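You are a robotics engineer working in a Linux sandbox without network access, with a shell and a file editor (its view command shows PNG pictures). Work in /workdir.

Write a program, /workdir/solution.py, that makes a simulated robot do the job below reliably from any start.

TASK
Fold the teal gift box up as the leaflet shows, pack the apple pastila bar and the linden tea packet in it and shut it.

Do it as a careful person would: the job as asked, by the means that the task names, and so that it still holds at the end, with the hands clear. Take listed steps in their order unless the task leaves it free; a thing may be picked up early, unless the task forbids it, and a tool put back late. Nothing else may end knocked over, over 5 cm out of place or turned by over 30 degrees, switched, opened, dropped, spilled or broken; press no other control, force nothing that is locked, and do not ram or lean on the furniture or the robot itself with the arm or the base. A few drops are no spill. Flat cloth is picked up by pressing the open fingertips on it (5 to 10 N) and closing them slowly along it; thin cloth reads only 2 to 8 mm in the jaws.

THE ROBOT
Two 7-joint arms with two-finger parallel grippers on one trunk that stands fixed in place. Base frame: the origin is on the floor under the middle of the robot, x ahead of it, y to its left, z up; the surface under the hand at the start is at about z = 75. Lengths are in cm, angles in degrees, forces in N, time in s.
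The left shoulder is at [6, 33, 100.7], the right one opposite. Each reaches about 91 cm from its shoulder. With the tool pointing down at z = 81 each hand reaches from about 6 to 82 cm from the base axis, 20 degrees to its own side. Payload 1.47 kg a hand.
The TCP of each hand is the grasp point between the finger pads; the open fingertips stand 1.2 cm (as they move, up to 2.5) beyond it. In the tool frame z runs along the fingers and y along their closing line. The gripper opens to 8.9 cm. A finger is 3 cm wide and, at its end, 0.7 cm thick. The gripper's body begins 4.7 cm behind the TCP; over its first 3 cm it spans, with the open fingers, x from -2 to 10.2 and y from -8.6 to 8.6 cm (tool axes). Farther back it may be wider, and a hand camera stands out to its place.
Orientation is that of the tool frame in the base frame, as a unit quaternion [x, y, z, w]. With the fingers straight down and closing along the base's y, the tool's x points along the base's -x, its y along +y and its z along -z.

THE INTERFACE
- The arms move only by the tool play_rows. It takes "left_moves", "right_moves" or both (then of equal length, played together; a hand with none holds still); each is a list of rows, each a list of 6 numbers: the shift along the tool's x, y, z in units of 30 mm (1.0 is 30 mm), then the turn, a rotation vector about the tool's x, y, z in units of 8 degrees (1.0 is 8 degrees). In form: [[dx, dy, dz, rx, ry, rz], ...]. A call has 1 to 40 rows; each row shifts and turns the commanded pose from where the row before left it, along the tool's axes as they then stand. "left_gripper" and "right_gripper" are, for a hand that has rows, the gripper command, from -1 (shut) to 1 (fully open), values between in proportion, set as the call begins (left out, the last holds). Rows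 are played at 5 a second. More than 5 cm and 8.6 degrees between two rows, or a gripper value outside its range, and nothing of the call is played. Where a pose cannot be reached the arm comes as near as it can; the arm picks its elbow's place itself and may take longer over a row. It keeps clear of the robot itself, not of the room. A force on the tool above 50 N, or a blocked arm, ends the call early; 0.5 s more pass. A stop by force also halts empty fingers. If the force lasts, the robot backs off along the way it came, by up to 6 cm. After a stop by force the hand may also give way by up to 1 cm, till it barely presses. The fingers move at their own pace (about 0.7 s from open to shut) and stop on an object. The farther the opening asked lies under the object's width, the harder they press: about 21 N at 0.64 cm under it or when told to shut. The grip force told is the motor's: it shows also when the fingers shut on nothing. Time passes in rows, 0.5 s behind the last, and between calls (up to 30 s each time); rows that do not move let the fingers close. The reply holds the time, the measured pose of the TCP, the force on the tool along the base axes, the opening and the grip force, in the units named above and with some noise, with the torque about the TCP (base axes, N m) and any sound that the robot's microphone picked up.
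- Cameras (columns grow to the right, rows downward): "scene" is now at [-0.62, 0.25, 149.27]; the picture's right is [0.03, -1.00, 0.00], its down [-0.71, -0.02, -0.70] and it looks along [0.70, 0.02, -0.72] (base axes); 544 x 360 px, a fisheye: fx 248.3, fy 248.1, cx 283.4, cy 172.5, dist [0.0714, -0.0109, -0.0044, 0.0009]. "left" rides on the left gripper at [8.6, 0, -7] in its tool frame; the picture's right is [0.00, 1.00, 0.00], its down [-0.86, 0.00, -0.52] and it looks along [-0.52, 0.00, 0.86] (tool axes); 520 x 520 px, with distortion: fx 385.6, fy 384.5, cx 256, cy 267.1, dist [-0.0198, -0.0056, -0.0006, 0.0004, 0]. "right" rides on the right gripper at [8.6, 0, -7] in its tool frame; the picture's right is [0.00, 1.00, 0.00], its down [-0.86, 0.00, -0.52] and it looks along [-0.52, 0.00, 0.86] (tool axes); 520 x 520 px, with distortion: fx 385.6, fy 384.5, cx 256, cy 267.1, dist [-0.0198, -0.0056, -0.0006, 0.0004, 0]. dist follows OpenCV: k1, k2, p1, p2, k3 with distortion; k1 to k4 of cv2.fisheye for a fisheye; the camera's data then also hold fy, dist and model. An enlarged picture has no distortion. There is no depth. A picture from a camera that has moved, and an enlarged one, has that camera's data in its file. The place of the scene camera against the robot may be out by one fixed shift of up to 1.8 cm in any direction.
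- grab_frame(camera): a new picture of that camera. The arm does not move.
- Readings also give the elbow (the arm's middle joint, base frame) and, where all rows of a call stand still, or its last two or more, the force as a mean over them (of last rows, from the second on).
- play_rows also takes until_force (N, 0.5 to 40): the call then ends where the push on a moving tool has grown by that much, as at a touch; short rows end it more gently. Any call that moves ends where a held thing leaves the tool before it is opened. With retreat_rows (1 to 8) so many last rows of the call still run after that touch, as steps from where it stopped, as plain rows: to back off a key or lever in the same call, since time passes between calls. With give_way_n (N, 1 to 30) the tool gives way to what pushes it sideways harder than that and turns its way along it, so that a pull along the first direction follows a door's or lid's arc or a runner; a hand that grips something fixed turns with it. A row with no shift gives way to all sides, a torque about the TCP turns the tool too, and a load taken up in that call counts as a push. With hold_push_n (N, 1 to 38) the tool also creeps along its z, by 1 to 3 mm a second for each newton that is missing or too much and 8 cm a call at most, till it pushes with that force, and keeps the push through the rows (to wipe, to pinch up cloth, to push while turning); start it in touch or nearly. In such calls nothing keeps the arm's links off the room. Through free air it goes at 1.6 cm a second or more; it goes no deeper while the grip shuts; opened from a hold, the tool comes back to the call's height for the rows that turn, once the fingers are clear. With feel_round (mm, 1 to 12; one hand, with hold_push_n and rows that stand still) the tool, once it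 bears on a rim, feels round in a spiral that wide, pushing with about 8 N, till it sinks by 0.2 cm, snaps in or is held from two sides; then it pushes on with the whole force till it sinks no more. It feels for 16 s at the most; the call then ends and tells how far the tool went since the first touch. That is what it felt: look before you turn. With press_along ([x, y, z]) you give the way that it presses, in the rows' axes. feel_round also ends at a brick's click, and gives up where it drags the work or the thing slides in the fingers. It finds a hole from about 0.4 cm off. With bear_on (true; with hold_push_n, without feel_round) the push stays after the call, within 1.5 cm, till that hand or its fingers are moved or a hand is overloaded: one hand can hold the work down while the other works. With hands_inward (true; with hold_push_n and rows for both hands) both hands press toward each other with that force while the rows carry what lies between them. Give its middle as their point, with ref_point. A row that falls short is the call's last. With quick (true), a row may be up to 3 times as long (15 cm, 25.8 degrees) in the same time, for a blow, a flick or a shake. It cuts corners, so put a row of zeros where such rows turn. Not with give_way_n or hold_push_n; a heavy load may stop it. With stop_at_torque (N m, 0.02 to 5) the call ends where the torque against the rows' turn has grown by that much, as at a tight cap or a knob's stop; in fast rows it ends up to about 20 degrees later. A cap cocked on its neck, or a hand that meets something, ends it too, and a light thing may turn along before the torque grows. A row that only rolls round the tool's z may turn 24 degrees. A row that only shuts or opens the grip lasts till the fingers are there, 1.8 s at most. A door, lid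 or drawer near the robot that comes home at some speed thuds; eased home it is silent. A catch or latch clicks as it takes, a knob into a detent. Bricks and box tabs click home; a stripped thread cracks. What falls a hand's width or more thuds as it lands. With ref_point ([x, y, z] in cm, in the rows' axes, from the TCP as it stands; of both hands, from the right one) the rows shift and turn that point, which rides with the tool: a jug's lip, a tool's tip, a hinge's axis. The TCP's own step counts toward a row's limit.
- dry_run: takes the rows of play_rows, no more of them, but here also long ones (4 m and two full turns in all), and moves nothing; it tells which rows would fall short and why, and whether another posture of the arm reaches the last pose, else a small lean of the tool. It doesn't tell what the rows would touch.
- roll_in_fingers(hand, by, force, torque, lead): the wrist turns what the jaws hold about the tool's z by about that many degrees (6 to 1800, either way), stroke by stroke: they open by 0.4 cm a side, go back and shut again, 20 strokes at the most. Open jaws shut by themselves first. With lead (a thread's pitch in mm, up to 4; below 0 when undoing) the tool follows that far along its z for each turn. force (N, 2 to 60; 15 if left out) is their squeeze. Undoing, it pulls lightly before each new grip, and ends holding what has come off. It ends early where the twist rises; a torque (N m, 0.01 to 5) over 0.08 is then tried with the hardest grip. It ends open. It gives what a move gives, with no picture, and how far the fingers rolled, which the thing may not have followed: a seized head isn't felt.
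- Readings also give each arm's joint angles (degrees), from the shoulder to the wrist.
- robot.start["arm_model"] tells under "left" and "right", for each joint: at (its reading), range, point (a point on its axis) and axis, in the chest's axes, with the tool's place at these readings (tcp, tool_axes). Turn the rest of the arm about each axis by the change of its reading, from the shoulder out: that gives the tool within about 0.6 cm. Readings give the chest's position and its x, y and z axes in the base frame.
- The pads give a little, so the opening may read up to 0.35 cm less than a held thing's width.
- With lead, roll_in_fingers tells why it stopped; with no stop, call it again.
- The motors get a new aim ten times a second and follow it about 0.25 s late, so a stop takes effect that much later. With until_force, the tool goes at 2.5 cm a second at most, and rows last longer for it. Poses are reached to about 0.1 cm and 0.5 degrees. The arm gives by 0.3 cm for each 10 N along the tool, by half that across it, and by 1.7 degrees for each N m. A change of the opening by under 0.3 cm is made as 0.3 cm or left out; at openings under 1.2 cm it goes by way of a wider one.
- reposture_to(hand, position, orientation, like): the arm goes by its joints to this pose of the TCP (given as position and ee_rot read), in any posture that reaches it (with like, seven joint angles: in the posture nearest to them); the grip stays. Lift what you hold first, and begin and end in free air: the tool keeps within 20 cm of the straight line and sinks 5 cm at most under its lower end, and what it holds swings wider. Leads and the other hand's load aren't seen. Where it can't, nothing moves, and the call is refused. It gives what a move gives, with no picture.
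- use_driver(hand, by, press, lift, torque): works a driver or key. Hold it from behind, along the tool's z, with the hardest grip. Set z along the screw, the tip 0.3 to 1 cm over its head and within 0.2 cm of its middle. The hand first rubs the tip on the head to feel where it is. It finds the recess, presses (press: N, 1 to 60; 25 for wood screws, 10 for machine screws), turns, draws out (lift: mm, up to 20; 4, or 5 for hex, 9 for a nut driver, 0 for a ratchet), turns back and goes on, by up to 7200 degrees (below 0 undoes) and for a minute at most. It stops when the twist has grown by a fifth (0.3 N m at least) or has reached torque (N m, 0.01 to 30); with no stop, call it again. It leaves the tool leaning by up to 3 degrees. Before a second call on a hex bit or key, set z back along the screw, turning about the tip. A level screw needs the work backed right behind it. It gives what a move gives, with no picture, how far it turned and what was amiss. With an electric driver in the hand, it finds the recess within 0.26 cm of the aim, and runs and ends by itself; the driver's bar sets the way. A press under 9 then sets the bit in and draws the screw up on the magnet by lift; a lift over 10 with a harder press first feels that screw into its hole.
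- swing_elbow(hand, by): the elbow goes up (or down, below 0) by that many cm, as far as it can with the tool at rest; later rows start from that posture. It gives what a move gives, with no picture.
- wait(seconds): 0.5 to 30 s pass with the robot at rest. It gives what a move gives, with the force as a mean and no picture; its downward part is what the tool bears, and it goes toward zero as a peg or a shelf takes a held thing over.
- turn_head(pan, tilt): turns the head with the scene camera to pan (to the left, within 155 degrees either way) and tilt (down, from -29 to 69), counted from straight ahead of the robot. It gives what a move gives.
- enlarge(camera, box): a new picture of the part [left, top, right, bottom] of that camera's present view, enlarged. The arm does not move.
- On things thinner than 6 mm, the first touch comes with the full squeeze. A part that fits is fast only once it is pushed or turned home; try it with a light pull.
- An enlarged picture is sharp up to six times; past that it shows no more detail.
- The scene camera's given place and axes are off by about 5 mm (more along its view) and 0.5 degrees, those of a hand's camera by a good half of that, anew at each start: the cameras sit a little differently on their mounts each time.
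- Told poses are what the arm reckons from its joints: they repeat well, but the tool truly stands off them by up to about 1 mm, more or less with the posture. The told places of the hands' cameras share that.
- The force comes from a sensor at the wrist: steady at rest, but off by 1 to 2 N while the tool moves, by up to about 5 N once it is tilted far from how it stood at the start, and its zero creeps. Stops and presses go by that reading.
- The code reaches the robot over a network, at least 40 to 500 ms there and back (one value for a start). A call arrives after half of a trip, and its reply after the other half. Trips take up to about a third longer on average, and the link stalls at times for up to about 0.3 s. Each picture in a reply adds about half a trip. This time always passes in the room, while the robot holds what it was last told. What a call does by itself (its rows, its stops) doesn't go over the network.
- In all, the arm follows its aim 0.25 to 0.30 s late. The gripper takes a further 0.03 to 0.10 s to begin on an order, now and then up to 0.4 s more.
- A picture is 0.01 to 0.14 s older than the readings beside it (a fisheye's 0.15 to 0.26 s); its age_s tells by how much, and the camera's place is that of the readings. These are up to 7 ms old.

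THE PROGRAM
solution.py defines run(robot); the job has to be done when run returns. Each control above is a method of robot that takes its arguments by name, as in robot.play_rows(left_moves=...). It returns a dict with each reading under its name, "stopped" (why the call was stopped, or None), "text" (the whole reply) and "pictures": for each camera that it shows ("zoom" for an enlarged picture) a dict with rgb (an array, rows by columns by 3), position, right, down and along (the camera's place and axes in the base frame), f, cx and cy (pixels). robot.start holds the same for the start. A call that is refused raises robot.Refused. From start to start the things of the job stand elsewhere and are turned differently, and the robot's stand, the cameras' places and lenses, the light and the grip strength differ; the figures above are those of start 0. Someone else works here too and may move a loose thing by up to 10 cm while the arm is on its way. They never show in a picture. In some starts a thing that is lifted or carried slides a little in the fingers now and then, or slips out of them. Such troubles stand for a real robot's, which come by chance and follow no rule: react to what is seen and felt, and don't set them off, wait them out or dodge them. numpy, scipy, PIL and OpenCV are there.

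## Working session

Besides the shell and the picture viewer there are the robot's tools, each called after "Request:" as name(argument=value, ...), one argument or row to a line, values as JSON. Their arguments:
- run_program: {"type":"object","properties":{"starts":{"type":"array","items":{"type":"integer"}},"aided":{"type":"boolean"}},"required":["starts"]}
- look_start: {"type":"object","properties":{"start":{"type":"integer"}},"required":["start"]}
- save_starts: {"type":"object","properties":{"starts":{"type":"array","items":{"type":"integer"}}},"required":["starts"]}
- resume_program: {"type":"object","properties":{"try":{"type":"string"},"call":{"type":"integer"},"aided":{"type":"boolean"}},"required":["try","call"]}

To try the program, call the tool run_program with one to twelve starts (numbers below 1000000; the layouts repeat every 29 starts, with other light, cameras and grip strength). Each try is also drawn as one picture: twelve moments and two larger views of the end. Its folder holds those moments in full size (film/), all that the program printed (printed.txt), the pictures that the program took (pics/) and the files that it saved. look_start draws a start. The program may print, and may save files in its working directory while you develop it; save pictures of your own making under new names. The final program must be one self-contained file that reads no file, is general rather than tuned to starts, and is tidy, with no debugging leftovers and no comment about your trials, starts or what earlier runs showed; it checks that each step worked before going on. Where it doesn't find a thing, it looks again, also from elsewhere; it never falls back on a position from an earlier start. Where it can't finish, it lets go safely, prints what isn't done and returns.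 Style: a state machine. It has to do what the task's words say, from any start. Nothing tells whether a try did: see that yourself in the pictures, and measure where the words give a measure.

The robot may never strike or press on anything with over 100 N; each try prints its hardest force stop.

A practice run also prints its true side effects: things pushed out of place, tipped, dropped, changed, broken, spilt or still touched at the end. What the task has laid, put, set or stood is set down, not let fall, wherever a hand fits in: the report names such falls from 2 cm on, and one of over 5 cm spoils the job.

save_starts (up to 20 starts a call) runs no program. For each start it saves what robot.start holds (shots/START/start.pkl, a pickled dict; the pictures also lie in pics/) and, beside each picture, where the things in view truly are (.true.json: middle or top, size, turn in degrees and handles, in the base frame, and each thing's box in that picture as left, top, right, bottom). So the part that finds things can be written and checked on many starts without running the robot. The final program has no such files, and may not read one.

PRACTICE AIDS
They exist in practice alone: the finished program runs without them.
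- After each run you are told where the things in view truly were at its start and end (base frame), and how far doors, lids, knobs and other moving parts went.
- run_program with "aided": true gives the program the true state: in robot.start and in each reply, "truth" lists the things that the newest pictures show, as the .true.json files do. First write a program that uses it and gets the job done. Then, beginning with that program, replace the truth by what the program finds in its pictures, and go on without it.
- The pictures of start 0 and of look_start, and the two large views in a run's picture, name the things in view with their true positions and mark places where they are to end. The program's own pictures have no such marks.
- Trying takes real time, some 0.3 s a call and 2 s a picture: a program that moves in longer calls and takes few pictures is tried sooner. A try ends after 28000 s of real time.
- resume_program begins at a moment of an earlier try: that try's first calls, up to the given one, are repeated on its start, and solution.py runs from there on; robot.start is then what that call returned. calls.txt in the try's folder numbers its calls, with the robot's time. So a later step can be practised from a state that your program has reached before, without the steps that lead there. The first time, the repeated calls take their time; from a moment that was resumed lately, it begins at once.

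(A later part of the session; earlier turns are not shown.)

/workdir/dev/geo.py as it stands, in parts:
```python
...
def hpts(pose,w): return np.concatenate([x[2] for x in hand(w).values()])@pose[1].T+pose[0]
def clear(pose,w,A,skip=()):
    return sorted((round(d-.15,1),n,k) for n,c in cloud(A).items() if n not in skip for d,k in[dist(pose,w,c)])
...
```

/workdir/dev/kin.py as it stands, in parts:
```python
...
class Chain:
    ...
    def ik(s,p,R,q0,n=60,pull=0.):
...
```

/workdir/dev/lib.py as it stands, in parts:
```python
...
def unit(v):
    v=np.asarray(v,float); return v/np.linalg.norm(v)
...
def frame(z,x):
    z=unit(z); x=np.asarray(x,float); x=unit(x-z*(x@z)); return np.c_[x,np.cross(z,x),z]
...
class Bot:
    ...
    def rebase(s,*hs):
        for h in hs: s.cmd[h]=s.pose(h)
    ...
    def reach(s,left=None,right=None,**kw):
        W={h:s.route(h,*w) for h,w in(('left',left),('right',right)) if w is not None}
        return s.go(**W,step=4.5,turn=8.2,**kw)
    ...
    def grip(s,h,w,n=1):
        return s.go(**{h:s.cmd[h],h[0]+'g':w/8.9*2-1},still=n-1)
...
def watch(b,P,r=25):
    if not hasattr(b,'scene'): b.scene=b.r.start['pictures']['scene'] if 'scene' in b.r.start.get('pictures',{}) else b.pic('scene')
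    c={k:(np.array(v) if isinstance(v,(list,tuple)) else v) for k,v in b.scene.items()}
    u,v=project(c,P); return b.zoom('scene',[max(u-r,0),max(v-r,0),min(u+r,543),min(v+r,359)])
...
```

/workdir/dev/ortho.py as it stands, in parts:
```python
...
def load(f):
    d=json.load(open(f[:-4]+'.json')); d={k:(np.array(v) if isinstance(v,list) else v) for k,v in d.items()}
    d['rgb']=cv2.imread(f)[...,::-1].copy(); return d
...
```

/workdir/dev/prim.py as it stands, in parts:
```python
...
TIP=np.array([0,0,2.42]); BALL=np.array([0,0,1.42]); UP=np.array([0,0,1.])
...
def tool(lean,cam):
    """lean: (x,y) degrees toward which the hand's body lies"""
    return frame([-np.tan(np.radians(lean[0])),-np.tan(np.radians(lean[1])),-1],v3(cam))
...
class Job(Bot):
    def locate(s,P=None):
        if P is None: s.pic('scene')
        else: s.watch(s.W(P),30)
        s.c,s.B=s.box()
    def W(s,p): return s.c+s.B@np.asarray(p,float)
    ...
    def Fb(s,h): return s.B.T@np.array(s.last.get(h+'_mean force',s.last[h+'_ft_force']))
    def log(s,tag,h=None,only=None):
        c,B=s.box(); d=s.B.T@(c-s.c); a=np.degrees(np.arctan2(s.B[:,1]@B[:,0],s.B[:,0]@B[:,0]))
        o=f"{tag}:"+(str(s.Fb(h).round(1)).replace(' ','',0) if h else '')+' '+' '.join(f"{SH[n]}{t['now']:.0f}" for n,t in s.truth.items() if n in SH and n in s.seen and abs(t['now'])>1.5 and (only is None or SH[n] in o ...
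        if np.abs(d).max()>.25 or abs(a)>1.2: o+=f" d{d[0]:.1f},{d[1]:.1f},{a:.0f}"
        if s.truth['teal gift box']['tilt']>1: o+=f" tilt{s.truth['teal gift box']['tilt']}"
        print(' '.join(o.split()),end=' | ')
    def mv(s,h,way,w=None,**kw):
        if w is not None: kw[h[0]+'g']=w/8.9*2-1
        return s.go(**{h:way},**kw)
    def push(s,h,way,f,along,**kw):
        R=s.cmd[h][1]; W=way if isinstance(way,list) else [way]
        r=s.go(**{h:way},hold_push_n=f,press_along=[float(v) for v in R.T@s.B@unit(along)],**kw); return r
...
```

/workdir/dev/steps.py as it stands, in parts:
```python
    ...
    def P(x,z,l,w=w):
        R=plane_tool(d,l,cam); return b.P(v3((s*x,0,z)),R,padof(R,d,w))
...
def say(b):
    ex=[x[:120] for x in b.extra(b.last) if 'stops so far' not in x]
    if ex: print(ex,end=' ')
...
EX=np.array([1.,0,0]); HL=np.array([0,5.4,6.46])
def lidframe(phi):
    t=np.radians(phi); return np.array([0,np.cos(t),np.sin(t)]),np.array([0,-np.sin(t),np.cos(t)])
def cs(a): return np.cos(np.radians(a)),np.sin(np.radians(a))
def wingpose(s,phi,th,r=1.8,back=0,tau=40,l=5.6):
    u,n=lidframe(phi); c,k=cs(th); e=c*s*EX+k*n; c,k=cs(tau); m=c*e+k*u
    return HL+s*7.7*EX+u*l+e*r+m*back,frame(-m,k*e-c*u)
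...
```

```bash
cd /workdir; cat dev/kin.py; cat >> dev/steps.py <<'EOF'
def lidpt(phi,x,l,n):
    u,m=lidframe(phi); return HL+x*EX+l*u+n*m
def wgrip(s,phi,th,back=0,tau=55,r=2.3,l=6):
    return at(*wingpose(s,phi,th,r,back,tau,l),TIP)
def wpinch(s,phi,x,n,w,tau=28,l=5.2):
    """front pad's tip at (x,l,n) of the lid"""
    u,m=lidframe(phi); c,k=cs(tau); R=frame(-(c*s*EX+k*u),k*s*EX-c*u)
    return at(lidpt(phi,s*x,l,n),R,[0,np.sign(R[:,1]@m)*w/2,tip(w)])
EOF
cat > /tmp/t.py <<'EOF'
import sys; sys.path.insert(0,'/workdir/dev')
from steps import *
A0=dict(front=90,back=90,lid=-28,**{s+k:90 for s in'LR' for k in('front','back','outer','top','inner')})
st=pickle.load(open('/workdir/shots/17/start.pkl','rb')); ch={h:Chain(st,h) for h in('left','right')}
B=rz(90)
for X in(48,55):
  c=np.array([X,0,75.]); print(X)
  q=np.array(st['left_joint angles']); q[6]=0
  q,e=ch['left'].ik(np.array([42,36,102.]),frame([0,0,-1],[1,0,0]),q,n=200); print(q.round(),e); q0=q
  def chk(tag,P,P2,w,A,skip):
    global q
    q,e=ch['left'].ik(c+B@P[0],B@P[1],q,n=200)
    print(tag,[(float(a),b_,c_) for a,b_,c_ in geo.clear(P,w,{**A0,**A},skip)[:2]],'hh %.1f'%geo.hh(P,w,P2,w)[0],q.round(0),round(e,2))
  for phi,th in((62,0),(75,0),(75,50),(75,95),(90,95)): chk((phi,th),wgrip(1,phi,th),wgrip(-1,phi,th),.3,{'Rwing':th,'Lwing':th,'lid':phi-90},('Rwing',))
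  q=q0
  for phi,x,n,w,th in((70,14,3.3,5.5,55),(70,6,3.3,5.5,130),(70,5,.45,.6,180),(90,5,.45,.6,180),(115,5,.45,.6,180),(135,5,.45,.6,180)): chk((phi,x),wpinch(1,phi,x,n,w),wpinch(-1,phi,x,n,w),w,{'Rwing':th,'Lwing':th,'lid':phi-90},('Rwing','lid'))
EOF
python3 /tmp/t.py
```

```text
import numpy as np
from scipy.spatial.transform import Rotation as Rot
def skew(a): return np.array([[0,-a[2],a[1]],[a[2],0,-a[0]],[-a[1],a[0],0]])
class Chain:
    def __init__(s,start,h):
        m=start['arm_model'][h]; A=np.array(start['chest axes']).T; o=np.array(start['chest position'])
        s.at=np.array(m['at']); s.rng=np.array(m['range']); s.pt=np.array(m['point'])@A.T+o
        s.ax=np.array(m['axis'])@A.T; s.ax/=np.linalg.norm(s.ax,axis=1)[:,None]
        s.tcp=A@np.array(m['tcp'])+o; s.R=Rot.from_matrix(A@np.array(m['tool_axes']).T).as_matrix()
        s.K=[skew(a) for a in s.ax]; s.K2=[k@k for k in s.K]
    def fk(s,q):
        R=np.eye(3); t=np.zeros(3); P=np.zeros((7,3)); X=np.zeros((7,3)); d=np.radians(q-s.at)
        for i in range(7):
            P[i]=R@s.pt[i]+t; X[i]=R@s.ax[i]
            Q=np.eye(3)+np.sin(d[i])*s.K[i]+(1-np.cos(d[i]))*s.K2[i]
            t=t+R@(s.pt[i]-Q@s.pt[i]); R=R@Q
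        return R@s.tcp+t,R@s.R,P,X
    def ik(s,p,R,q0,n=60,pull=0.):
        q=np.array(q0,float)
        for _ in range(n):
            t,Q,P,X=s.fk(q)
            e=np.r_[p-t,20*Rot.from_matrix(R@Q.T).as_rotvec()]
            if np.abs(e).max()<0.01: break
            J=np.r_[np.cross(X,t-P).T,20*X.T]
            dq=np.degrees(J.T@np.linalg.solve(J@J.T+2*np.eye(6),e))
            dq*=min(1,15/np.abs(dq).max())
            q=np.clip(q+dq,s.rng[:,0]+3,s.rng[:,1]-3)
        return q,np.abs(e).max()
48
[ 33. -27. -31. 130. -14.  74.   9.] 0.0005244216166838574
(62, 0) [(0.7, 'lid', 'f+'), (3.1, 'tuck', 'f+')] hh 14.4 [ 91. -35. -54. 165.  62. -13.  47.] 0.0
(75, 0) [(0.7, 'lid', 'f+'), (3.1, 'tuck', 'f+')] hh 14.4 [ 60. -20. -34. 157.  51.  18.  64.] 0.0
(75, 50) [(0.7, 'lid', 'f+'), (3.0, 'tuck', 'f+')] hh 12.5 [ 61.   3. -41. 128.  31.  59.  39.] 0.0
(75, 95) [(0.6, 'lid', 'f+'), (2.4, 'tuck', 'f+')] hh 1.9 [ 63.  20. -37. 105.  18.  79.  14.] 0.01
(90, 95) [(0.6, 'lid', 'f+'), (2.4, 'tuck', 'f+')] hh 1.9 [ 51.  37. -34.  83.  27. 101.   8.] 0.0
(70, 14) [(6.1, 'tuck', 'f+'), (6.8, 'Router', 'f+')] hh 23.5 [ 48.  -4. -50. 153.  82.  61.  11.] 0.0
(70, 6) [(2.4, 'tuck', 'f-'), (2.7, 'back', 'f-')] hh 9.3 [ 56.  -2. -42. 152.  97.  55.  10.] 0.0
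(70, 5) [(1.9, 'tuck', 'f+'), (2.8, 'back', 'f+')] hh 7.6 [ 57.  -2. -41. 152.  98.  54.  10.] 0.0
(90, 5) [(1.9, 'tuck', 'f+'), (2.8, 'back', 'f+')] hh 7.6 [ 54.   7. -43. 142.  86.  65.  37.] 0.0
(115, 5) [(1.9, 'tuck', 'f+'), (2.5, 'Rinner', 'f+')] hh 7.6 [ 48.  24. -43. 127.  80.  85.  62.] 0.0
(135, 5) [(1.1, 'Rinner', 'f+'), (1.2, 'Router', 'f+')] hh 7.6 [ 40.  36. -40. 115.  80. 100.  78.] 0.0
55
[ 33. -27. -31. 130. -14.  74.   9.] 0.0005244216166838574
(62, 0) [(0.7, 'lid', 'f+'), (3.1, 'tuck', 'f+')] hh 14.4 [ 68.  -9. -40. 148.  91.  14.  22.] 0.01
(75, 0) [(0.7, 'lid', 'f+'), (3.1, 'tuck', 'f+')] hh 14.4 [ 63.  -5. -42. 143.  61.  28.  54.] 0.0
(75, 50) [(0.7, 'lid', 'f+'), (3.0, 'tuck', 'f+')] hh 12.5 [ 57.  18. -44. 112.  40.  68.  31.] 0.0
(75, 95) [(0.6, 'lid', 'f+'), (2.4, 'tuck', 'f+')] hh 1.9 [ 55.  33. -37.  87.  23.  87.   9.] 0.01
(90, 95) [(0.6, 'lid', 'f+'), (2.4, 'tuck', 'f+')] hh 1.9 [ 39.  53. -31.  56.  30. 112.   8.] 0.0
(70, 14) [(6.1, 'tuck', 'f+'), (6.8, 'Router', 'f+')] hh 23.5 [ 40.  12. -44. 140.  86.  71.  13.] 0.0
(70, 6) [(2.4, 'tuck', 'f-'), (2.7, 'back', 'f-')] hh 9.3 [ 47.  12. -37. 139.  96.  63.  14.] 0.0
(70, 5) [(1.9, 'tuck', 'f+'), (2.8, 'back', 'f+')] hh 7.6 [ 48.  11. -37. 139.  97.  62.  14.] 0.0
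(90, 5) [(1.9, 'tuck', 'f+'), (2.8, 'back', 'f+')] hh 7.6 [ 45.  19. -37. 128.  86.  72.  40.] 0.0
(115, 5) [(1.9, 'tuck', 'f+'), (2.5, 'Rinner', 'f+')] hh 7.6 [ 37.  33. -36. 112.  81.  89.  66.] 0.0
(135, 5) [(1.1, 'Rinner', 'f+'), (1.2, 'Router', 'f+')] hh 7.6 [ 30.  45. -33.  98.  81. 101.  85.] 0.0
```

```bash
cd /workdir; cat > solution.py <<'EOF'
import sys,os
sys.path.insert(0,'/workdir/dev')
from steps import *
def run(robot):
    b=Job(robot); L,R='left','right'
    b.locate(); b.locate([0,0,3]); b.rebase(L,R)
    G=lambda w:dict(lg=w/8.9*2-1,rg=w/8.9*2-1)
    Wp=lambda P:(b.W(P[0]),b.B@P[1])
    two=lambda f:dict(left=[Wp(p) for p in f(1)],right=[Wp(p) for p in f(-1)])
    look=lambda t:(b.watch(b.W([0,5,10]),38),b.log(t,L,('lid','T','Lw','Rw')),print(b.Fb(R),end=' '))
    phi=90+b.truth['lid']['now']
    b.reach(left=Wp(wgrip(1,phi,0,7)),right=Wp(wgrip(-1,phi,0,7)),**G(5))
    b.go(**two(lambda s:[wgrip(s,phi,0)]),step=2); b.go(**two(lambda s:[wgrip(s,phi,0)]),**G(0),still=3); look('grip')
    b.go(**two(lambda s:[wgrip(s,phi+(76-phi)*t,85*t) for t in np.linspace(0,1,12)[1:]]),still=2); look('85')
    b.go(**two(lambda s:[wgrip(s,76-8*t,85-37*t) for t in np.linspace(0,1,6)[1:]]),still=1)
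    b.go(**two(lambda s:[wgrip(s,68,48)]),**G(3),still=2); b.go(**two(lambda s:[wgrip(s,68,48,7)])); look('rel'); print()
    phi=90+b.truth['lid']['now']
    b.go(**two(lambda s:[wpinch(s,phi,16,3.1,5.2)]),**G(5.2))
    for x in(8,4.8): b.go(**two(lambda s:[wpinch(s,phi,x,3.1,5.2)]),step=.7,still=1); look(x)
    b.go(**two(lambda s:[wpinch(s,phi,4.8,.45,.6)]),**G(0),step=.7,still=3); look('pinch'); print(b.last['left_gripper_width'],b.last['right_gripper_width'])
    robot.wait(seconds=10)
    b.go(right=Wp(wpinch(-1,phi,5.2,3.1,5.2)),rg=5.2/8.9*2-1,step=.7,still=2); b.go(right=Wp(wpinch(-1,phi,16,3.1,5.2)),step=1.5); look('Rfree')
    b.go(left=[Wp(wpinch(1,p,4.8,.45,.6)) for p in np.linspace(phi,115,9)],still=2); look('115')
EOF
```

```text
(no output)
```

Request:
resume_program(
  try="runs/055_start17",
  call=279,
  aided=true,
)

```text
start 17: the program ran to its end; ended at 545 s after 26 calls; force stops 0; side effects: gift lid is still touched; gift right dust is still touched; picture: runs/056_start17/film.png
truly, at the start (base frame, cm): teal gift box middle [52.0, -4.1, 75.1], turned 12.0 degrees; apple pastila bar middle [50.9, 31.6, 75.9], turned -148.0 degrees; teal gift box inside top [52.0, -3.7, 75.3], turned 12.0 degrees; linden tea packet middle [53.2, -26.8, 75.9], turned 124.0 degrees; teal gift box left front ear middle [43.1, -14.5, 75.1], turned to -0.0 degrees (shut 90.0, open 0.0); teal gift box lid middle [48.6, 12.5, 75.1], turned to -0.0 degrees (shut 90.0, open 0.0); teal gift box left lid wing middle [38.8, 10.5, 75.1], turned to 0.0 degrees (shut 90.0, open 0.0); teal gift box tuck flap middle [47.0, 20.4, 75.1], turned to -0.0 degrees (shut 90.0, open 0.0); teal gift box left wall top middle [36.9, -7.2, 75.1],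 turned to 0.0 degrees (shut 90.0, open 0.0); teal gift box left outer wall middle [40.3, -6.5, 75.1], turned to -0.0 degrees (shut 90.0, open 0.0); teal gift box left inner wall middle [33.5, -7.9, 75.1], turned to 0.0 degrees (shut 90.0, open 0.0); teal gift box back wall middle [50.3, 4.3, 75.1], turned to -0.0 degrees (shut 90.0, open 0.0); teal gift box front wall middle [53.7, -12.4, 75.1], turned to 0.0 degrees (shut 90.0, open 0.0); teal gift box left back ear middle [39.7, 2.0, 75.1], turned to 0.0 degrees (shut 90.0, open 0.0); teal gift box right lid wing middle [58.5, 14.5, 75.1], turned to 0.0 degrees (shut 90.0, open 0.0); teal gift box right back ear middle [61.0, 6.3, 75.1], turned to 0.0 degrees (shut 90.0, open 0.0)
truly, at the end (base frame, cm): teal gift box middle [47.9, 0.0, 75.2], turned 89.0 degrees; linden tea packet middle [48.2, 0.0, 76.2], turned 179.0 degrees; teal gift box right lid wing middle [45.1, 5.5, 86.2], turned to 172.0 degrees (shut 90.0, open 0.0); teal gift box right wall top middle [48.1, 8.5, 81.4], turned to 93.2 degrees (shut 90.0, open 0.0); teal gift box lid middle [44.7, 0.1, 86.3], turned to 21.3 degrees (shut 90.0, open 0.0); teal gift box right back ear middle [45.2, 8.6, 78.1], turned to 89.5 degrees (shut 90.0, open 0.0); teal gift box right inner wall middle [48.1, 8.1, 78.3], turned to 86.2 degrees (shut 90.0, open 0.0); teal gift box right outer wall middle [48.1, 8.9, 78.3], turned to 89.6 degrees (shut 90.0, open 0.0); teal gift box tuck flap middle [47.8, 0.0, 93.7], turned to 0.9 degrees (shut 90.0, open 0.0); teal gift box right front ear middle [51.2, 8.4, 78.2], turned to 89.5 degrees (shut 90.0, open 0.0); teal gift box back wall middle [42.6, 0.1, 78.3], turned to 91.2 degrees (shut 90.0, open 0.0); teal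 gift box left lid wing middle [46.6, -7.1, 85.5], turned to 103.0 degrees (shut 90.0, open 0.0); teal gift box left wall top middle [47.7, -8.5, 81.4], turned to 93.2 degrees (shut 90.0, open 0.0); teal gift box left back ear middle [44.8, -8.4, 78.1], turned to 89.5 degrees (shut 90.0, open 0.0); teal gift box front wall middle [53.3, -0.1, 78.3], turned to 89.5 degrees (shut 90.0, open 0.0); teal gift box left outer wall middle [47.7, -8.8, 78.3], turned to 89.6 degrees (shut 90.0, open 0.0)
truly, parts that move: teal gift box left front ear turns from 90 (shut) to 0 (open) degrees: -0 at the start, -5.1 to 155.8 on the way, 89.5 at the end; teal gift box lid turns from 90 (shut) to 0 (open) degrees: -0 at the start, -29.9 to 21.3 on the way, 21.3 at the end; teal gift box left lid wing turns from 90 (shut) to 0 (open) degrees: 0 at the start, 0 to 172 on the way, 103 at the end; teal gift box tuck flap turns from 90 (shut) to 0 (open) degrees: -0 at the start, -0 to 0.9 on the way, 0.9 at the end; teal gift box left wall top turns from 90 (shut) to 0 (open) degrees: 0 at the start, -0.2 to 98.9 on the way, 93.2 at the end; teal gift box left outer wall turns from 90 (shut) to 0 (open) degrees: -0 at the start, -1.4 to 92.9 on the way, 89.6 at the end; teal gift box left inner wall turns from 90 (shut) to 0 (open) degrees: 0 at the start, -0.2 to 110.5 on the way, 86.1 at the end; teal gift box back wall turns from 90 (shut) to 0 (open) degrees: -0 at the start, -0 to 91.3 on the way, 91.2 at the end
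grip:[-0.1 -0.3 0.4] lid-28 | [0.37 0.01 0.12] 85:[-0.5 0.4 2.7] Rw85 lid-15 Lw84 | [-0.65  0.32 -0.31] rel:[-0.2 -0. 0.2] Rw43 lid-24 Lw42 | [ 0.4  0.2 -0.3] 
8:[ 1.4 -0.4 1. ] Rw98 lid-26 Lw98 | [-1.4  1.1  0. ] 4.8:[ 0.3 -0.7 0.7] Rw132 lid-30 Lw135 | [-0.4  0.3  0.2] pinch:[-0.3 -0.2 0.4] Rw172 lid-26 Lw172 | [ 0.51  0.22 -0.18] 0.77 0.79
Rfree:[ 0.1 -0.3 0.2] Rw172 lid-26 Lw103 | [ 0.4  0.4 -0.5] 115:[-0.6 0. 0.9] Rw172 lid21 Lw103 d-0.3,0.0,-1 | [ 0.47  0.27 -0.38]
```

```bash
cd /workdir
cat >> dev/steps.py <<'EOF'
def tuckpt(phi,th,r,out):
    u,n=lidframe(phi); e,m=lidframe(phi+th); return HL+u*10.44+e*r-m*out
def tball(s,phi,th,r,lean):
    return at(tuckpt(phi,th,r,1.3)+s*1.5*EX,tool((0,lean),(s,0)),BALL)
def vhold(s,phi,th,w,tilt=0):
    """open jaws astride the tuck's crease"""
    u,n=lidframe(phi); e,m=lidframe(phi+th); z=unit(e-u); r=(w/2-.18)/np.sin(np.radians(90-th/2))
    R=rx(-tilt)@frame(z,s*EX); p=HL+u*(10.44-r)-n*.15+s*1.5*EX
    return at(p,R,[0,np.sign(R[1,1])*w/2,tip(w)])
EOF
cat > solution.py <<'EOF'
import sys,os
sys.path.insert(0,'/workdir/dev')
from steps import *
def run(robot):
    b=Job(robot); L,R='left','right'
    b.locate(); b.locate([0,0,3]); b.rebase(L,R)
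    Wp=lambda P:(b.W(P[0]),b.B@P[1])
    look=lambda t,h=R:(b.watch(b.W([0,0,9]),38),b.log(t,h,('lid','T','Lw','Rw')),say(b))
    phi=90+b.truth['lid']['now']
    P=tball(-1,phi,-35,4,10); b.mv(R,Wp(wpinch(-1,phi,20,3,0)),w=0); b.reach(right=Wp((P[0]+UP*5-EX*14,P[1]))); b.mv(R,[Wp((P[0]+UP*5,P[1])),Wp(P)])
    b.mv(R,[Wp(tball(-1,phi,t,3.8,10)) for t in np.linspace(-20,60,9)],step=1); look(60)
    b.mv(R,[Wp(tball(-1,phi,t,3.6,10)) for t in np.linspace(60,118,7)],step=1,still=2); look(118)
    w=4.3; P=vhold(-1,phi,112,w); b.mv(R,Wp((P[0]-P[1][:,2]*3,P[1])),step=1.5); b.grip(R,w,3); look('open')
    b.mv(R,Wp(P),step=.6,still=2); look('V'); print()
    b.go(left=Wp(wpinch(1,phi,5.2,3.1,5.2)),lg=5.2/8.9*2-1,step=.7,still=2); b.go(left=Wp(wpinch(1,phi,20,3.1,5.2)),step=1.5); look('Lfree')
    for p0,p1 in((phi,132),(132,146),(146,157)):
        b.mv(R,[Wp(vhold(-1,p,112,w)) for p in np.linspace(p0,p1,5)],step=.6,turn=4,still=1); look(p1)
    print()
    b.mv(R,[Wp(vhold(-1,157+6*t,112,w,50*t)) for t in np.linspace(0,1,6)],step=.6,turn=6,still=1); look('tilt')
    b.mv(R,[Wp(vhold(-1,163+17*t,112,w,50+10*t)) for t in np.linspace(0,1,6)],step=.5,turn=6,still=3); look('down')
    b.rise(R,4); look('up'); robot.wait(seconds=5); look('later')
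EOF
```

```text
(no output)
```

```bash
cd /workdir; tail -3 runs/056_start17/calls.txt; python3 -c "
import sys; sys.path.insert(0,'dev')
from steps import *
for a in((111,112,4.3,0),(157,112,4.3,0),(163,112,4.3,50),(180,112,4.3,60)):
    p,R=vhold(-1,*a); print(p,R[:,2])
"
```

```text
303 542.1 s enlarge
304 545.0 s play_rows
305 545.1 s enlarge
[-1.5   1.5  15.75] [ 0.   -0.22 -0.97]
[-1.5  -3.99 10.1 ] [ 0.    0.54 -0.84]
[-1.5  -2.83 11.34] [ 0.   -0.19 -0.98]
[-1.5  -3.5   9.11] [ 0.   -0.07 -1.  ]
```

```bash
cd /workdir; sed -i 's/50+10\*t/50+25*t/' solution.py
```

```text
(no output)
```

Request:
resume_program(
  try="runs/056_start17",
  call=305,
  aided=true,
)

```text
start 17: the program ran to its end; ended at 589 s after 32 calls; force stops 0; side effects: gift lid is still touched; picture: runs/057_start17/film.png
truly, at the start (base frame, cm): teal gift box middle [52.0, -4.1, 75.1], turned 12.0 degrees; apple pastila bar middle [50.9, 31.6, 75.9], turned -148.0 degrees; teal gift box inside top [52.0, -3.7, 75.3], turned 12.0 degrees; linden tea packet middle [53.2, -26.8, 75.9], turned 124.0 degrees; teal gift box left front ear middle [43.1, -14.5, 75.1], turned to -0.0 degrees (shut 90.0, open 0.0); teal gift box lid middle [48.6, 12.5, 75.1], turned to -0.0 degrees (shut 90.0, open 0.0); teal gift box left lid wing middle [38.8, 10.5, 75.1], turned to 0.0 degrees (shut 90.0, open 0.0); teal gift box tuck flap middle [47.0, 20.4, 75.1], turned to -0.0 degrees (shut 90.0, open 0.0); teal gift box left wall top middle [36.9, -7.2, 75.1], turned to 0.0 degrees (shut 90.0, open 0.0); teal gift box left outer wall middle [40.3, -6.5, 75.1], turned to -0.0 degrees (shut 90.0, open 0.0); teal gift box left inner wall middle [33.5, -7.9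, 75.1], turned to 0.0 degrees (shut 90.0, open 0.0); teal gift box back wall middle [50.3, 4.3, 75.1], turned to -0.0 degrees (shut 90.0, open 0.0); teal gift box front wall middle [53.7, -12.4, 75.1], turned to 0.0 degrees (shut 90.0, open 0.0); teal gift box left back ear middle [39.7, 2.0, 75.1], turned to 0.0 degrees (shut 90.0, open 0.0); teal gift box right lid wing middle [58.5, 14.5, 75.1], turned to 0.0 degrees (shut 90.0, open 0.0); teal gift box right back ear middle [61.0, 6.3, 75.1], turned to 0.0 degrees (shut 90.0, open 0.0)
truly, at the end (base frame, cm): teal gift box middle [46.6, -0.2, 75.1], turned 89.0 degrees; teal gift box tuck flap middle [53.3, -0.3, 85.1], turned to 45.2 degrees (shut 90.0, open 0.0); teal gift box lid middle [46.0, -0.2, 83.7], turned to 62.8 degrees (shut 90.0, open 0.0); teal gift box left lid wing middle [46.9, -7.4, 81.7], turned to 102.8 degrees (shut 90.0, open 0.0); teal gift box front wall middle [51.9, -0.3, 78.3], turned to 90.6 degrees (shut 90.0, open 0.0); teal gift box left wall top middle [46.4, -8.8, 81.4], turned to 93.2 degrees (shut 90.0, open 0.0); teal gift box right lid wing middle [47.1, 6.9, 81.7], turned to 103.2 degrees (shut 90.0, open 0.0); teal gift box right wall top middle [46.7, 8.3, 81.4], turned to 93.1 degrees (shut 90.0, open 0.0); teal gift box left inner wall middle [46.4, -8.4, 78.3], turned to 86.2 degrees (shut 90.0, open 0.0); teal gift box left outer wall middle [46.4, -9.1, 78.3], turned to 89.6 degrees (shut 90.0, open 0.0); teal gift box back wall middle [41.2, -0.2, 78.3], turned to 91.2 degrees (shut 90.0, open 0.0); teal gift box right inner wall middle [46.7, 7.9, 78.3], turned to 86.2 degrees (shut 90.0, open 0.0); teal gift box left back ear middle [43.5, -8.7, 78.1], turned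 to 89.5 degrees (shut 90.0, open 0.0); teal gift box right outer wall middle [46.7, 8.6, 78.3], turned to 89.6 degrees (shut 90.0, open 0.0); gift box leaflet middle [88.4, 6.3, 88.3], turned -106.0 degrees
truly, parts that move: teal gift box left front ear turns from 90 (shut) to 0 (open) degrees: -0 at the start, -0 to -0 on the way, -0 at the end; teal gift box lid turns from 90 (shut) to 0 (open) degrees: -0 at the start, -29.9 to 86.2 on the way, 62.8 at the end; teal gift box left lid wing turns from 90 (shut) to 0 (open) degrees: 0 at the start, 0 to 172 on the way, 102.8 at the end; teal gift box tuck flap turns from 90 (shut) to 0 (open) degrees: -0 at the start, -0 to 108.7 on the way, 45.2 at the end; teal gift box left wall top turns from 90 (shut) to 0 (open) degrees: 0 at the start, 0 to 93.2 on the way, 93.2 at the end; teal gift box left outer wall turns from 90 (shut) to 0 (open) degrees: -0 at the start, -0 to 89.6 on the way, 89.6 at the end; teal gift box left inner wall turns from 90 (shut) to 0 (open) degrees: 0 at the start, 0 to 86.2 on the way, 86.2 at the end; teal gift box back wall turns from 90 (shut) to 0 (open) degrees: -0 at the start, -0 to 91.2 on the way, 91.2 at the end
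60:[1.6 5.1 3.6] Rw172 lid25 T39 Lw103 | 118:[-0.1 -1.3 5.9] Rw172 lid24 T109 Lw103 | open:[ 0.3 0.1 -0.5] Rw172 lid23 T56 Lw103 d-0.2,0.6,-4 | V:[-0.1 0.9 4.8] Rw172 lid25 T96 Lw103 d-0.1,0.6,-4 | 
Lfree:[ 0.5 -0.7 2.8] Rw103 lid26 T95 Lw103 d-0.2,0.7,-3 | 132:[-0.1 -0.9 2.3] Rw103 lid46 T92 Lw103 d-0.1,0.9,-2 | 146:[ 0.1 -0.8 1.6] Rw103 lid59 T85 Lw103 d-0.2,1.4,-1 | 157:[-0.3 -0.1 1.1] Rw103 lid69 T79 Lw103 d-0.2,1.8,-0 | 
tilt:[0.3 0.5 1.5] Rw103 lid74 T56 Lw103 d-0.3,1.6,0 | down:[-0.5 3.3 7.2] Rw103 lid86 T45 Lw103 d-0.3,1.4,0 | up:[0.5 0.7 0.2] Rw103 lid63 T45 Lw103 d-0.3,1.3,1 | later:[0.5 0.7 0.2] Rw103 lid63 T45 Lw103 d-0.3,1.3,1 |
```

```bash
cd /workdir
python3 - <<'EOF'
s=open('dev/steps.py').read()
s=s.replace("tuckpt(phi,th,r,1.3)+s*1.5*EX","tuckpt(phi,th,r,1.3)-s*1.0*EX").replace("-n*.15+s*1.5*EX","-n*.15")
s+='''
def backstop(s,gap,z=3.5):
    R=frame(-unit([s*.75,.4,.55]),(s,0,0))
    return at([0,5.55+gap+1.15,z],R,BALL)
'''
open('dev/steps.py','w').write(s)
EOF
cat > /tmp/t.py <<'EOF'
import sys; sys.path.insert(0,'/workdir/dev')
from steps import *
A0=dict(front=90,back=90,lid=21,tuck=110,Lwing=103,Rwing=103,**{s+k:90 for s in'LR' for k in('front','back','outer','top','inner')})
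P=backstop(1,0); print(geo.clear(P,0,A0)[:3],geo.hh(P,0,vhold(-1,111,120,4.3),4.3),geo.hpts(P,0)[:,2].min())
for x in np.arange(-3,4,1.):
    pts=geo.hpts(P,0); m=(abs(pts[:,0]-x)<.5)&(pts[:,2]<6.5); print(x,pts[m,1].min() if m.any() else None)
EOF
python3 /tmp/t.py
```

```text
[(np.float64(-0.5), 'back', 'f+'), (np.float64(-0.4), 'lid', 'f+'), (np.float64(0.1), 'Router', 'cam')] (np.float64(3.2854409608922523), 'f+') -0.5213788753324708
-3.0 None
-2.0 6.357048991756878
-1.0 5.7777271723780785
0.0 5.2267466332603565
1.0 4.959751343997926
2.0 4.948619899807816
3.0 5.018362064048024
```

```bash
cd /workdir; python3 - <<'EOF'
s=open('dev/steps.py').read()
s=s[:s.index('def backstop')]+'''def backstop(s,gap,z=3.):
    R=frame(-unit([s*.5,.55,.72]),(s,0,0))
    return at([0,5.55+gap+1.0,z],R,BALL)
'''
open('dev/steps.py','w').write(s)
EOF
python3 /tmp/t.py
cat > solution.py <<'EOF'
import sys,os
sys.path.insert(0,'/workdir/dev')
from steps import *
def run(robot):
    b=Job(robot); L,R='left','right'
    b.locate(); b.locate([0,0,3]); b.rebase(L,R)
    Wp=lambda P:(b.W(P[0]),b.B@P[1])
    look=lambda t,h=R:(b.watch(b.W([0,0,9]),38),b.log(t,h,('lid','T')),say(b))
    phi=90+b.truth['lid']['now']
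    P=tball(-1,phi,-35,4,10); b.mv(R,Wp(wpinch(-1,phi,20,3,0)),w=0); b.reach(right=Wp((P[0]+UP*5-EX*14,P[1]))); b.mv(R,[Wp((P[0]+UP*5,P[1])),Wp(P)])
    b.mv(R,[Wp(tball(-1,phi,t,3.8,10)) for t in np.linspace(-20,120,17)],step=1,still=2); look(120)
    b.mv(R,[Wp(tball(-1,phi,t,4.2,10)) for t in np.linspace(120,30,9)],step=1.5); look(30)
    w=4.3; P=vhold(-1,phi,122,w); b.mv(R,Wp((P[0]-P[1][:,2]*5,P[1])),step=1.5); b.grip(R,w,3); look('open')
    b.mv(R,Wp(vhold(-1,phi,100,w)),step=.6,still=2); look('V'); print()
    b.go(left=Wp(wpinch(1,phi,5.2,3.1,5.2)),lg=5.2/8.9*2-1,step=.7,still=2); b.go(left=Wp(wpinch(1,phi,20,3.1,5.2)),step=1.5); look('Lfree')
    P=backstop(1,3); b.reach(left=Wp((P[0]+EX*16+UP*3,P[1])),lg=-1); b.mv(L,Wp(P)); b.mv(L,Wp(backstop(1,0)),step=1); look('stop',L)
    b.mv(R,Wp(vhold(-1,phi,122,w)),step=.6,still=2); look('V')
    for p0,p1 in((phi,132),(132,146),(146,157)):
        b.mv(R,[Wp(vhold(-1,p,122,w)) for p in np.linspace(p0,p1,5)],step=.6,turn=4,still=1); look(p1)
    print()
    b.mv(R,[Wp(vhold(-1,157+6*t,122,w,50*t)) for t in np.linspace(0,1,6)],step=.6,turn=6,still=1); look('tilt')
    b.mv(R,[Wp(vhold(-1,163+17*t,122,w,50+30*t)) for t in np.linspace(0,1,6)],step=.5,turn=6,still=3); look('down')
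    b.rise(R,4); look('up'); robot.wait(seconds=5); look('later')
    b.mv(R,b.P((0,-3.5,9),tool((-10,0),(-1,0))),w=0,still=3); b.push(R,b.cmd[R],15,-UP,still=15); look('press'); b.rise(R,4); look('up'); robot.wait(seconds=20); look('later')
EOF
```

```text
[(np.float64(-0.5), 'back', 'f+'), (np.float64(0.0), 'lid', 'f+'), (np.float64(0.3), 'Router', 'cam')] (np.float64(2.7241288712438374), 'f+') 1.4046124996723925
-3.0 None
-2.0 5.9133396656249895
-1.0 5.640845920503039
0.0 5.35958973287979
1.0 5.007628887018663
2.0 5.168604197375666
3.0 5.489534263650348
```

Request:
resume_program(
  try="runs/056_start17",
  call=305,
  aided=true,
)

```text
start 17: the program ran to its end; ended at 627 s after 45 calls; force stops 0; side effects: none; picture: runs/058_start17/film.png
truly, at the start (base frame, cm): teal gift box middle [52.0, -4.1, 75.1], turned 12.0 degrees; apple pastila bar middle [50.9, 31.6, 75.9], turned -148.0 degrees; teal gift box inside top [52.0, -3.7, 75.3], turned 12.0 degrees; linden tea packet middle [53.2, -26.8, 75.9], turned 124.0 degrees; teal gift box left front ear middle [43.1, -14.5, 75.1], turned to -0.0 degrees (shut 90.0, open 0.0); teal gift box lid middle [48.6, 12.5, 75.1], turned to -0.0 degrees (shut 90.0, open 0.0); teal gift box left lid wing middle [38.8, 10.5, 75.1], turned to 0.0 degrees (shut 90.0, open 0.0); teal gift box tuck flap middle [47.0, 20.4, 75.1], turned to -0.0 degrees (shut 90.0, open 0.0); teal gift box left wall top middle [36.9, -7.2, 75.1], turned to 0.0 degrees (shut 90.0, open 0.0); teal gift box left outer wall middle [40.3, -6.5, 75.1], turned to -0.0 degrees (shut 90.0, open 0.0); teal gift box left inner wall middle [33.5, -7.9, 75.1], turned to 0.0 degrees (shut 90.0, open 0.0); teal gift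 box back wall middle [50.3, 4.3, 75.1], turned to -0.0 degrees (shut 90.0, open 0.0); teal gift box front wall middle [53.7, -12.4, 75.1], turned to 0.0 degrees (shut 90.0, open 0.0); teal gift box left back ear middle [39.7, 2.0, 75.1], turned to 0.0 degrees (shut 90.0, open 0.0); teal gift box right lid wing middle [58.5, 14.5, 75.1], turned to 0.0 degrees (shut 90.0, open 0.0); teal gift box right back ear middle [61.0, 6.3, 75.1], turned to 0.0 degrees (shut 90.0, open 0.0)
truly, at the end (base frame, cm): teal gift box middle [48.3, -0.1, 75.1], turned 88.0 degrees; teal gift box back wall middle [42.9, 0.0, 78.3], turned to 91.2 degrees (shut 90.0, open 0.0); teal gift box lid middle [48.2, -0.1, 81.2], turned to 91.3 degrees (shut 90.0, open 0.0); teal gift box front wall middle [53.7, -0.3, 78.3], turned to 89.2 degrees (shut 90.0, open 0.0); teal gift box tuck flap middle [53.4, -0.3, 78.2], turned to 88.3 degrees (shut 90.0, open 0.0); teal gift box right lid wing middle [48.4, 7.1, 79.0], turned to 103.3 degrees (shut 90.0, open 0.0); teal gift box left wall top middle [48.0, -8.6, 81.4], turned to 93.2 degrees (shut 90.0, open 0.0); teal gift box right inner wall middle [48.5, 8.0, 78.3], turned to 86.2 degrees (shut 90.0, open 0.0); teal gift box right wall top middle [48.5, 8.4, 81.4], turned to 93.1 degrees (shut 90.0, open 0.0); teal gift box left lid wing middle [48.0, -7.3, 79.0], turned to 102.9 degrees (shut 90.0, open 0.0); teal gift box right outer wall middle [48.5, 8.7, 78.3], turned to 89.6 degrees (shut 90.0, open 0.0); teal gift box left inner wall middle [48.0, -8.2, 78.3], turned to 86.2 degrees (shut 90.0, open 0.0); teal gift box left front ear middle [51.1, -8.7, 78.2], turned to 89.5 degrees (shut 90.0, open 0.0); teal gift box left outer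 wall middle [48.0, -9.0, 78.3], turned to 89.6 degrees (shut 90.0, open 0.0); gift box leaflet middle [88.4, 6.3, 88.3], turned -106.0 degrees
truly, parts that move: teal gift box left front ear turns from 90 (shut) to 0 (open) degrees: -0 at the start, -0 to 89.5 on the way, 89.5 at the end; teal gift box lid turns from 90 (shut) to 0 (open) degrees: -0 at the start, -0 to 91.3 on the way, 91.3 at the end; teal gift box left lid wing turns from 90 (shut) to 0 (open) degrees: 0 at the start, 0 to 103 on the way, 102.9 at the end; teal gift box tuck flap turns from 90 (shut) to 0 (open) degrees: -0 at the start, -0 to 115.2 on the way, 88.3 at the end; teal gift box left wall top turns from 90 (shut) to 0 (open) degrees: 0 at the start, 0 to 93.2 on the way, 93.2 at the end; teal gift box left outer wall turns from 90 (shut) to 0 (open) degrees: -0 at the start, -0 to 89.6 on the way, 89.6 at the end; teal gift box left inner wall turns from 90 (shut) to 0 (open) degrees: 0 at the start, 0 to 86.2 on the way, 86.2 at the end; teal gift box back wall turns from 90 (shut) to 0 (open) degrees: -0 at the start, -0 to 91.2 on the way, 91.2 at the end
120:[-0.6 -1.5 5.2] lid24 T111 d0.0,0.3,-0 | 30:[ 0. -0.1 -0.2] lid22 T58 | open:[ 0.3 0. -0.1] lid22 T58 | V:[0.5 0.6 3.4] lid23 T89 | 
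Lfree:[ 0.1 -0.2 2.3] lid24 T89 d-0.1,0.4,0 | stop:[-1.1 2.3 1.6] lid21 T95 | V:[-0.3 -3.6 5.7] lid27 T115 | 132:[ 0.6 -4.7 4.5] lid46 T115 | 146:[ 0.8 -5.5 2.6] lid60 T115 | 157:[ 0. -5.4 1.1] lid71 T115 | 
tilt:[ 0.4 -0.9 4.1] lid69 T104 d-0.2,-0.3,-0 | down:[ 0. -0.1 2.4] lid89 T91 d-0.1,-0.3,-0 | up:[ 0.2 0.2 -0.1] lid89 T90 d-0.2,-0.3,-0 | later:[ 0.2 0.2 -0.1] lid89 T90 d-0.2,-0.3,-0 | press:[-1.3 3.2 10.6] lid91 T88 d-0.1,-0.4,-0 | up:[-0.1 -0. 0. ] lid91 T88 d-0.1,-0.4,-0 | later:[-0.1 -0. 0. ] lid91 T88 d-0.1,-0.4,-0 |
```

View /workdir/runs/058_start17/film.png

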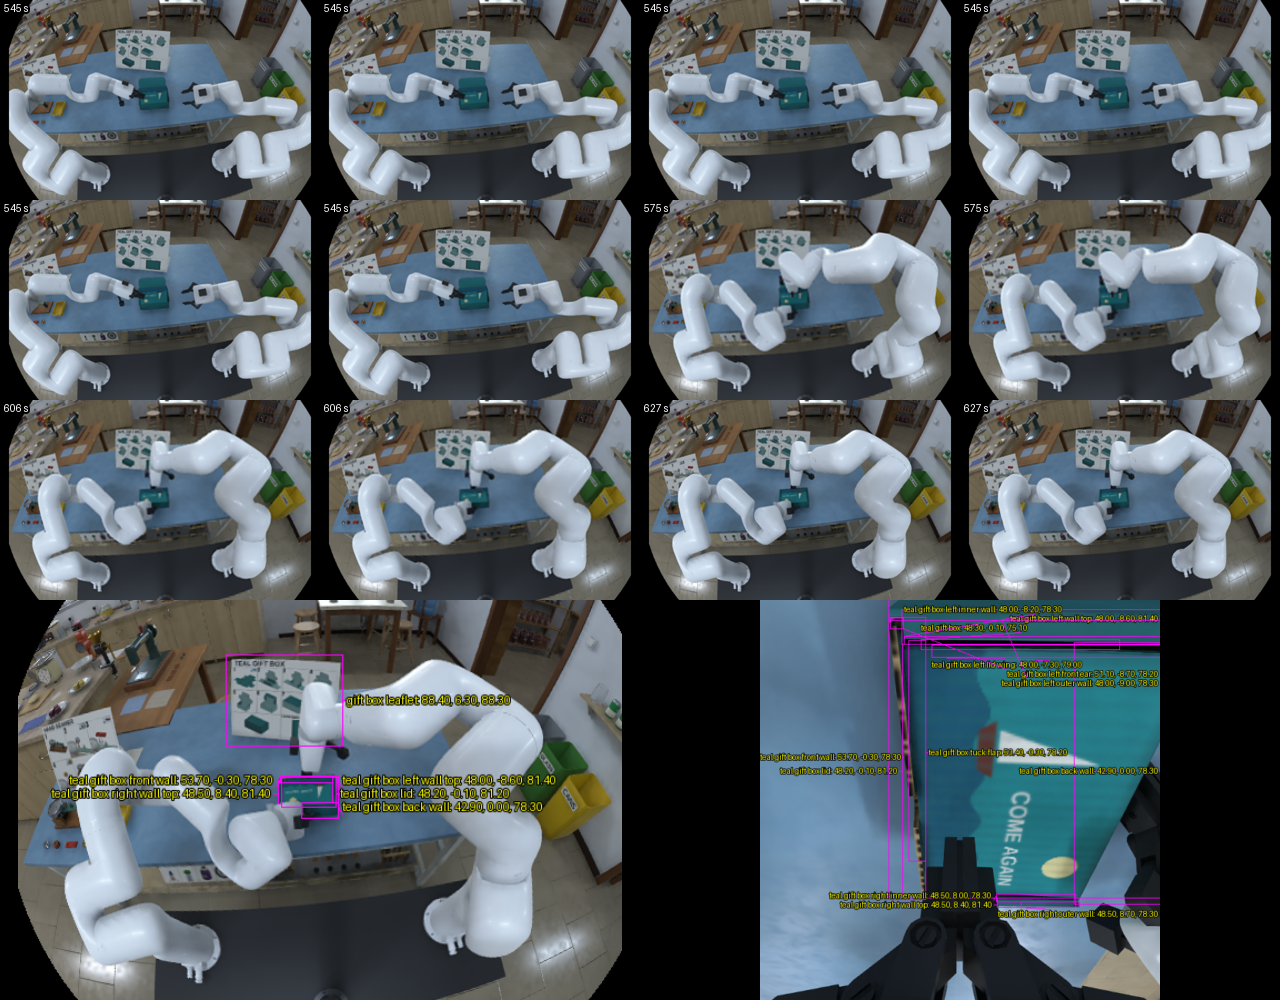

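```bash
cd /workdir
cat runs/032_start17/solution.py runs/033_start17/solution.py; cat runs/036_start17/solution.py runs/039_start17/solution.py runs/054_start17/solution.py
```

```text
import sys,os
sys.path.insert(0,'/workdir/dev')
from prim import *
def run(robot):
    b=Job(robot); b.locate()
    K,F=('left','right') if b.B[1,1]>0 else ('right','left'); far=np.sign(b.B[0,0]); cam=(far,0)
    x0=3.
    b.mv(F,(b.cmd[F][0]+[0,-15,0],b.cmd[F][1]))
    b.hold(K,(x0,.5),tool((0,45),cam),f=30)
    b.watch(b.W([0,-7,0]),30)
    h=F; d=v3((0,-1)); r=6.25
    R,pad,z0=b.flift(h,d,(x0,-11.65),cam,10,2.2)
    print()
    H=v3((x0,-5.4))
    for a,drop in((28,.3),(38,.6),(50,.6),(70,.6),(90,.6)):
        t=np.radians(a); b.mv(h,b.P(H+d*(r*np.cos(t)+.15)+UP*(r*np.sin(t)-drop),R,pad),step=.5,still=2); b.log(a,h)
    R=plane_tool(d,0,cam)
    b.mv(h,b.P(H+UP*4.1+d*-1.4,R,[0,0,2.42]),step=.5,still=2); b.log('down',h)
    b.mv(h,b.P(H+UP*4.1,R,[0,0,2.42]),w=0,step=.3,still=4); b.log('grip',h); print(b.last[h+'_gripper_width'],b.Mb(h))
    b.park(K); b.log('free',h)
    b.watch(b.W([0,-5,0]),30)
    a=90
    for a1 in(110,130,145,157,90):
        b.turn(h,H+UP*.15,(-1,0),a1-a,still=2); a=a1; b.log(f'{a} {b.Mb(h)[0]:.2f}',h)
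    b.grip(h,4,3); b.log('rest'); print()
    for a1 in(65,50,35):
        b.grip(h,0,3); b.turn(h,H+UP*.15,(-1,0),a1-90,still=2); b.log(f'{a1} {b.Mb(h)[0]:.2f}',h); b.turn(h,H+UP*.15,(-1,0),90-a1); b.grip(h,6,3); b.log('rest')
import sys,os
sys.path.insert(0,'/workdir/dev')
from prim import *
def run(robot):
    b=Job(robot); K,F='left','right'; h=F
    b.park(K); b.locate(); b.locate([0,-5,0]); b.log('free',h); b.rebase(h)
    H=v3((3,-5.4)); a=90
    for a1 in(110,130,145,157,90):
        b.turn(h,H+UP*.15,(-1,0),a1-a,still=2); a=a1; b.log(f'{a} {b.Mb(h)[0]:.2f}',h)
    b.grip(h,4,3); b.log('rest'); print()
    for a1 in(65,50,35):
        b.grip(h,0,3); b.turn(h,H+UP*.15,(-1,0),a1-90,still=2); b.log(f'{a1} {b.Mb(h)[0]:.2f}',h); b.turn(h,H+UP*.15,(-1,0),90-a1); b.grip(h,7,3); b.log('rest')
import sys,os
sys.path.insert(0,'/workdir/dev')
from steps import *
def run(robot):
    b=Job(robot); K,F='left','right'; cam=(1,0)
    b.locate(); b.rise(F,8); b.pic('scene')
    b.truth.setdefault('linden tea packet',dict(centre=[53.2,-26.8,75.9],yaw=124))
    shift(b,K,'bar',(52,45)); shift(b,F,'tea',(53,-40)); print()
    b.locate([0,0,0]); handle(b,F,0,cam,a=84); b.turn(F,v3((0,-5.4))+UP*.15,(-1,0),6)
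    back(b,K,F,cam)
import sys,os
sys.path.insert(0,'/workdir/dev')
from steps import *
def run(robot):
    b=Job(robot); K,F='left','right'; cam=(1,0)
    b.locate(); b.locate([0,0,0]); b.rebase(F)
    back(b,K,F,cam); print()
    handle(b,F,4.5,cam,lean=12,a=84); b.turn(F,v3((0,-5.4))+UP*.15,(-1,0),6)
    carry(b,F,(52,0),-90)
    ear(b,K,-1,-1); ear(b,K,-1,1)
import sys,os
sys.path.insert(0,'/workdir/dev')
from steps import *
def run(robot):
    b=Job(robot); L,R='left','right'; H=v3((0,-5.4))+UP*.15
    b.locate(); b.locate([0,0,0]); b.rebase(L,R)
    handle(b,R,0,(1,0),a=82); b.turn(R,H,(-1,0),6); carry(b,R,(48,0),90); b.grip(R,4,3); b.rise(R,8); b.locate([0,0,0])
    handle(b,R,-4.5,(-1,0),lean=-15,a=82); b.turn(R,H,(-1,0),6); b.locate([0,0,0]); b.log('h')
    ear(b,L,1,-1); ear(b,L,1,1); b.locate([0,0,0])
    clamp(b,L,1); b.grip(R,3,3); b.rise(R,7); b.locate([0,0,0])
    ear(b,R,-1,-1); b.locate([0,0,0]); ear(b,R,-1,1); print(); b.locate([0,0,0])
    wingup(b,R,L,-1); rollin(b,R,L,-1); print(b.q(L),b.q(R)); click(b,R,-1)
    b.grip(L,3,3); b.rise(L,8); b.locate([0,0,0]); handle(b,R,-4.5,(-1,0),lean=-20,a=89); b.locate([0,0,0])
    wingup(b,L,R,1); rollin(b,L,R,1,False); click(b,L,1)
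    b.grip(R,3,3); b.park(R,(40,-45,105),8); b.park(L,(40,30,105)); b.locate(); b.log('free')
    put(b,R,'tea',(0,.2,.6),(0,-1)); b.park(R,(40,-45,105)); b.locate()
    put(b,L,'bar',(0,0,2.4),(1,0)); b.pic(L); b.park(L); b.locate([0,0,3]); b.log('end')
```

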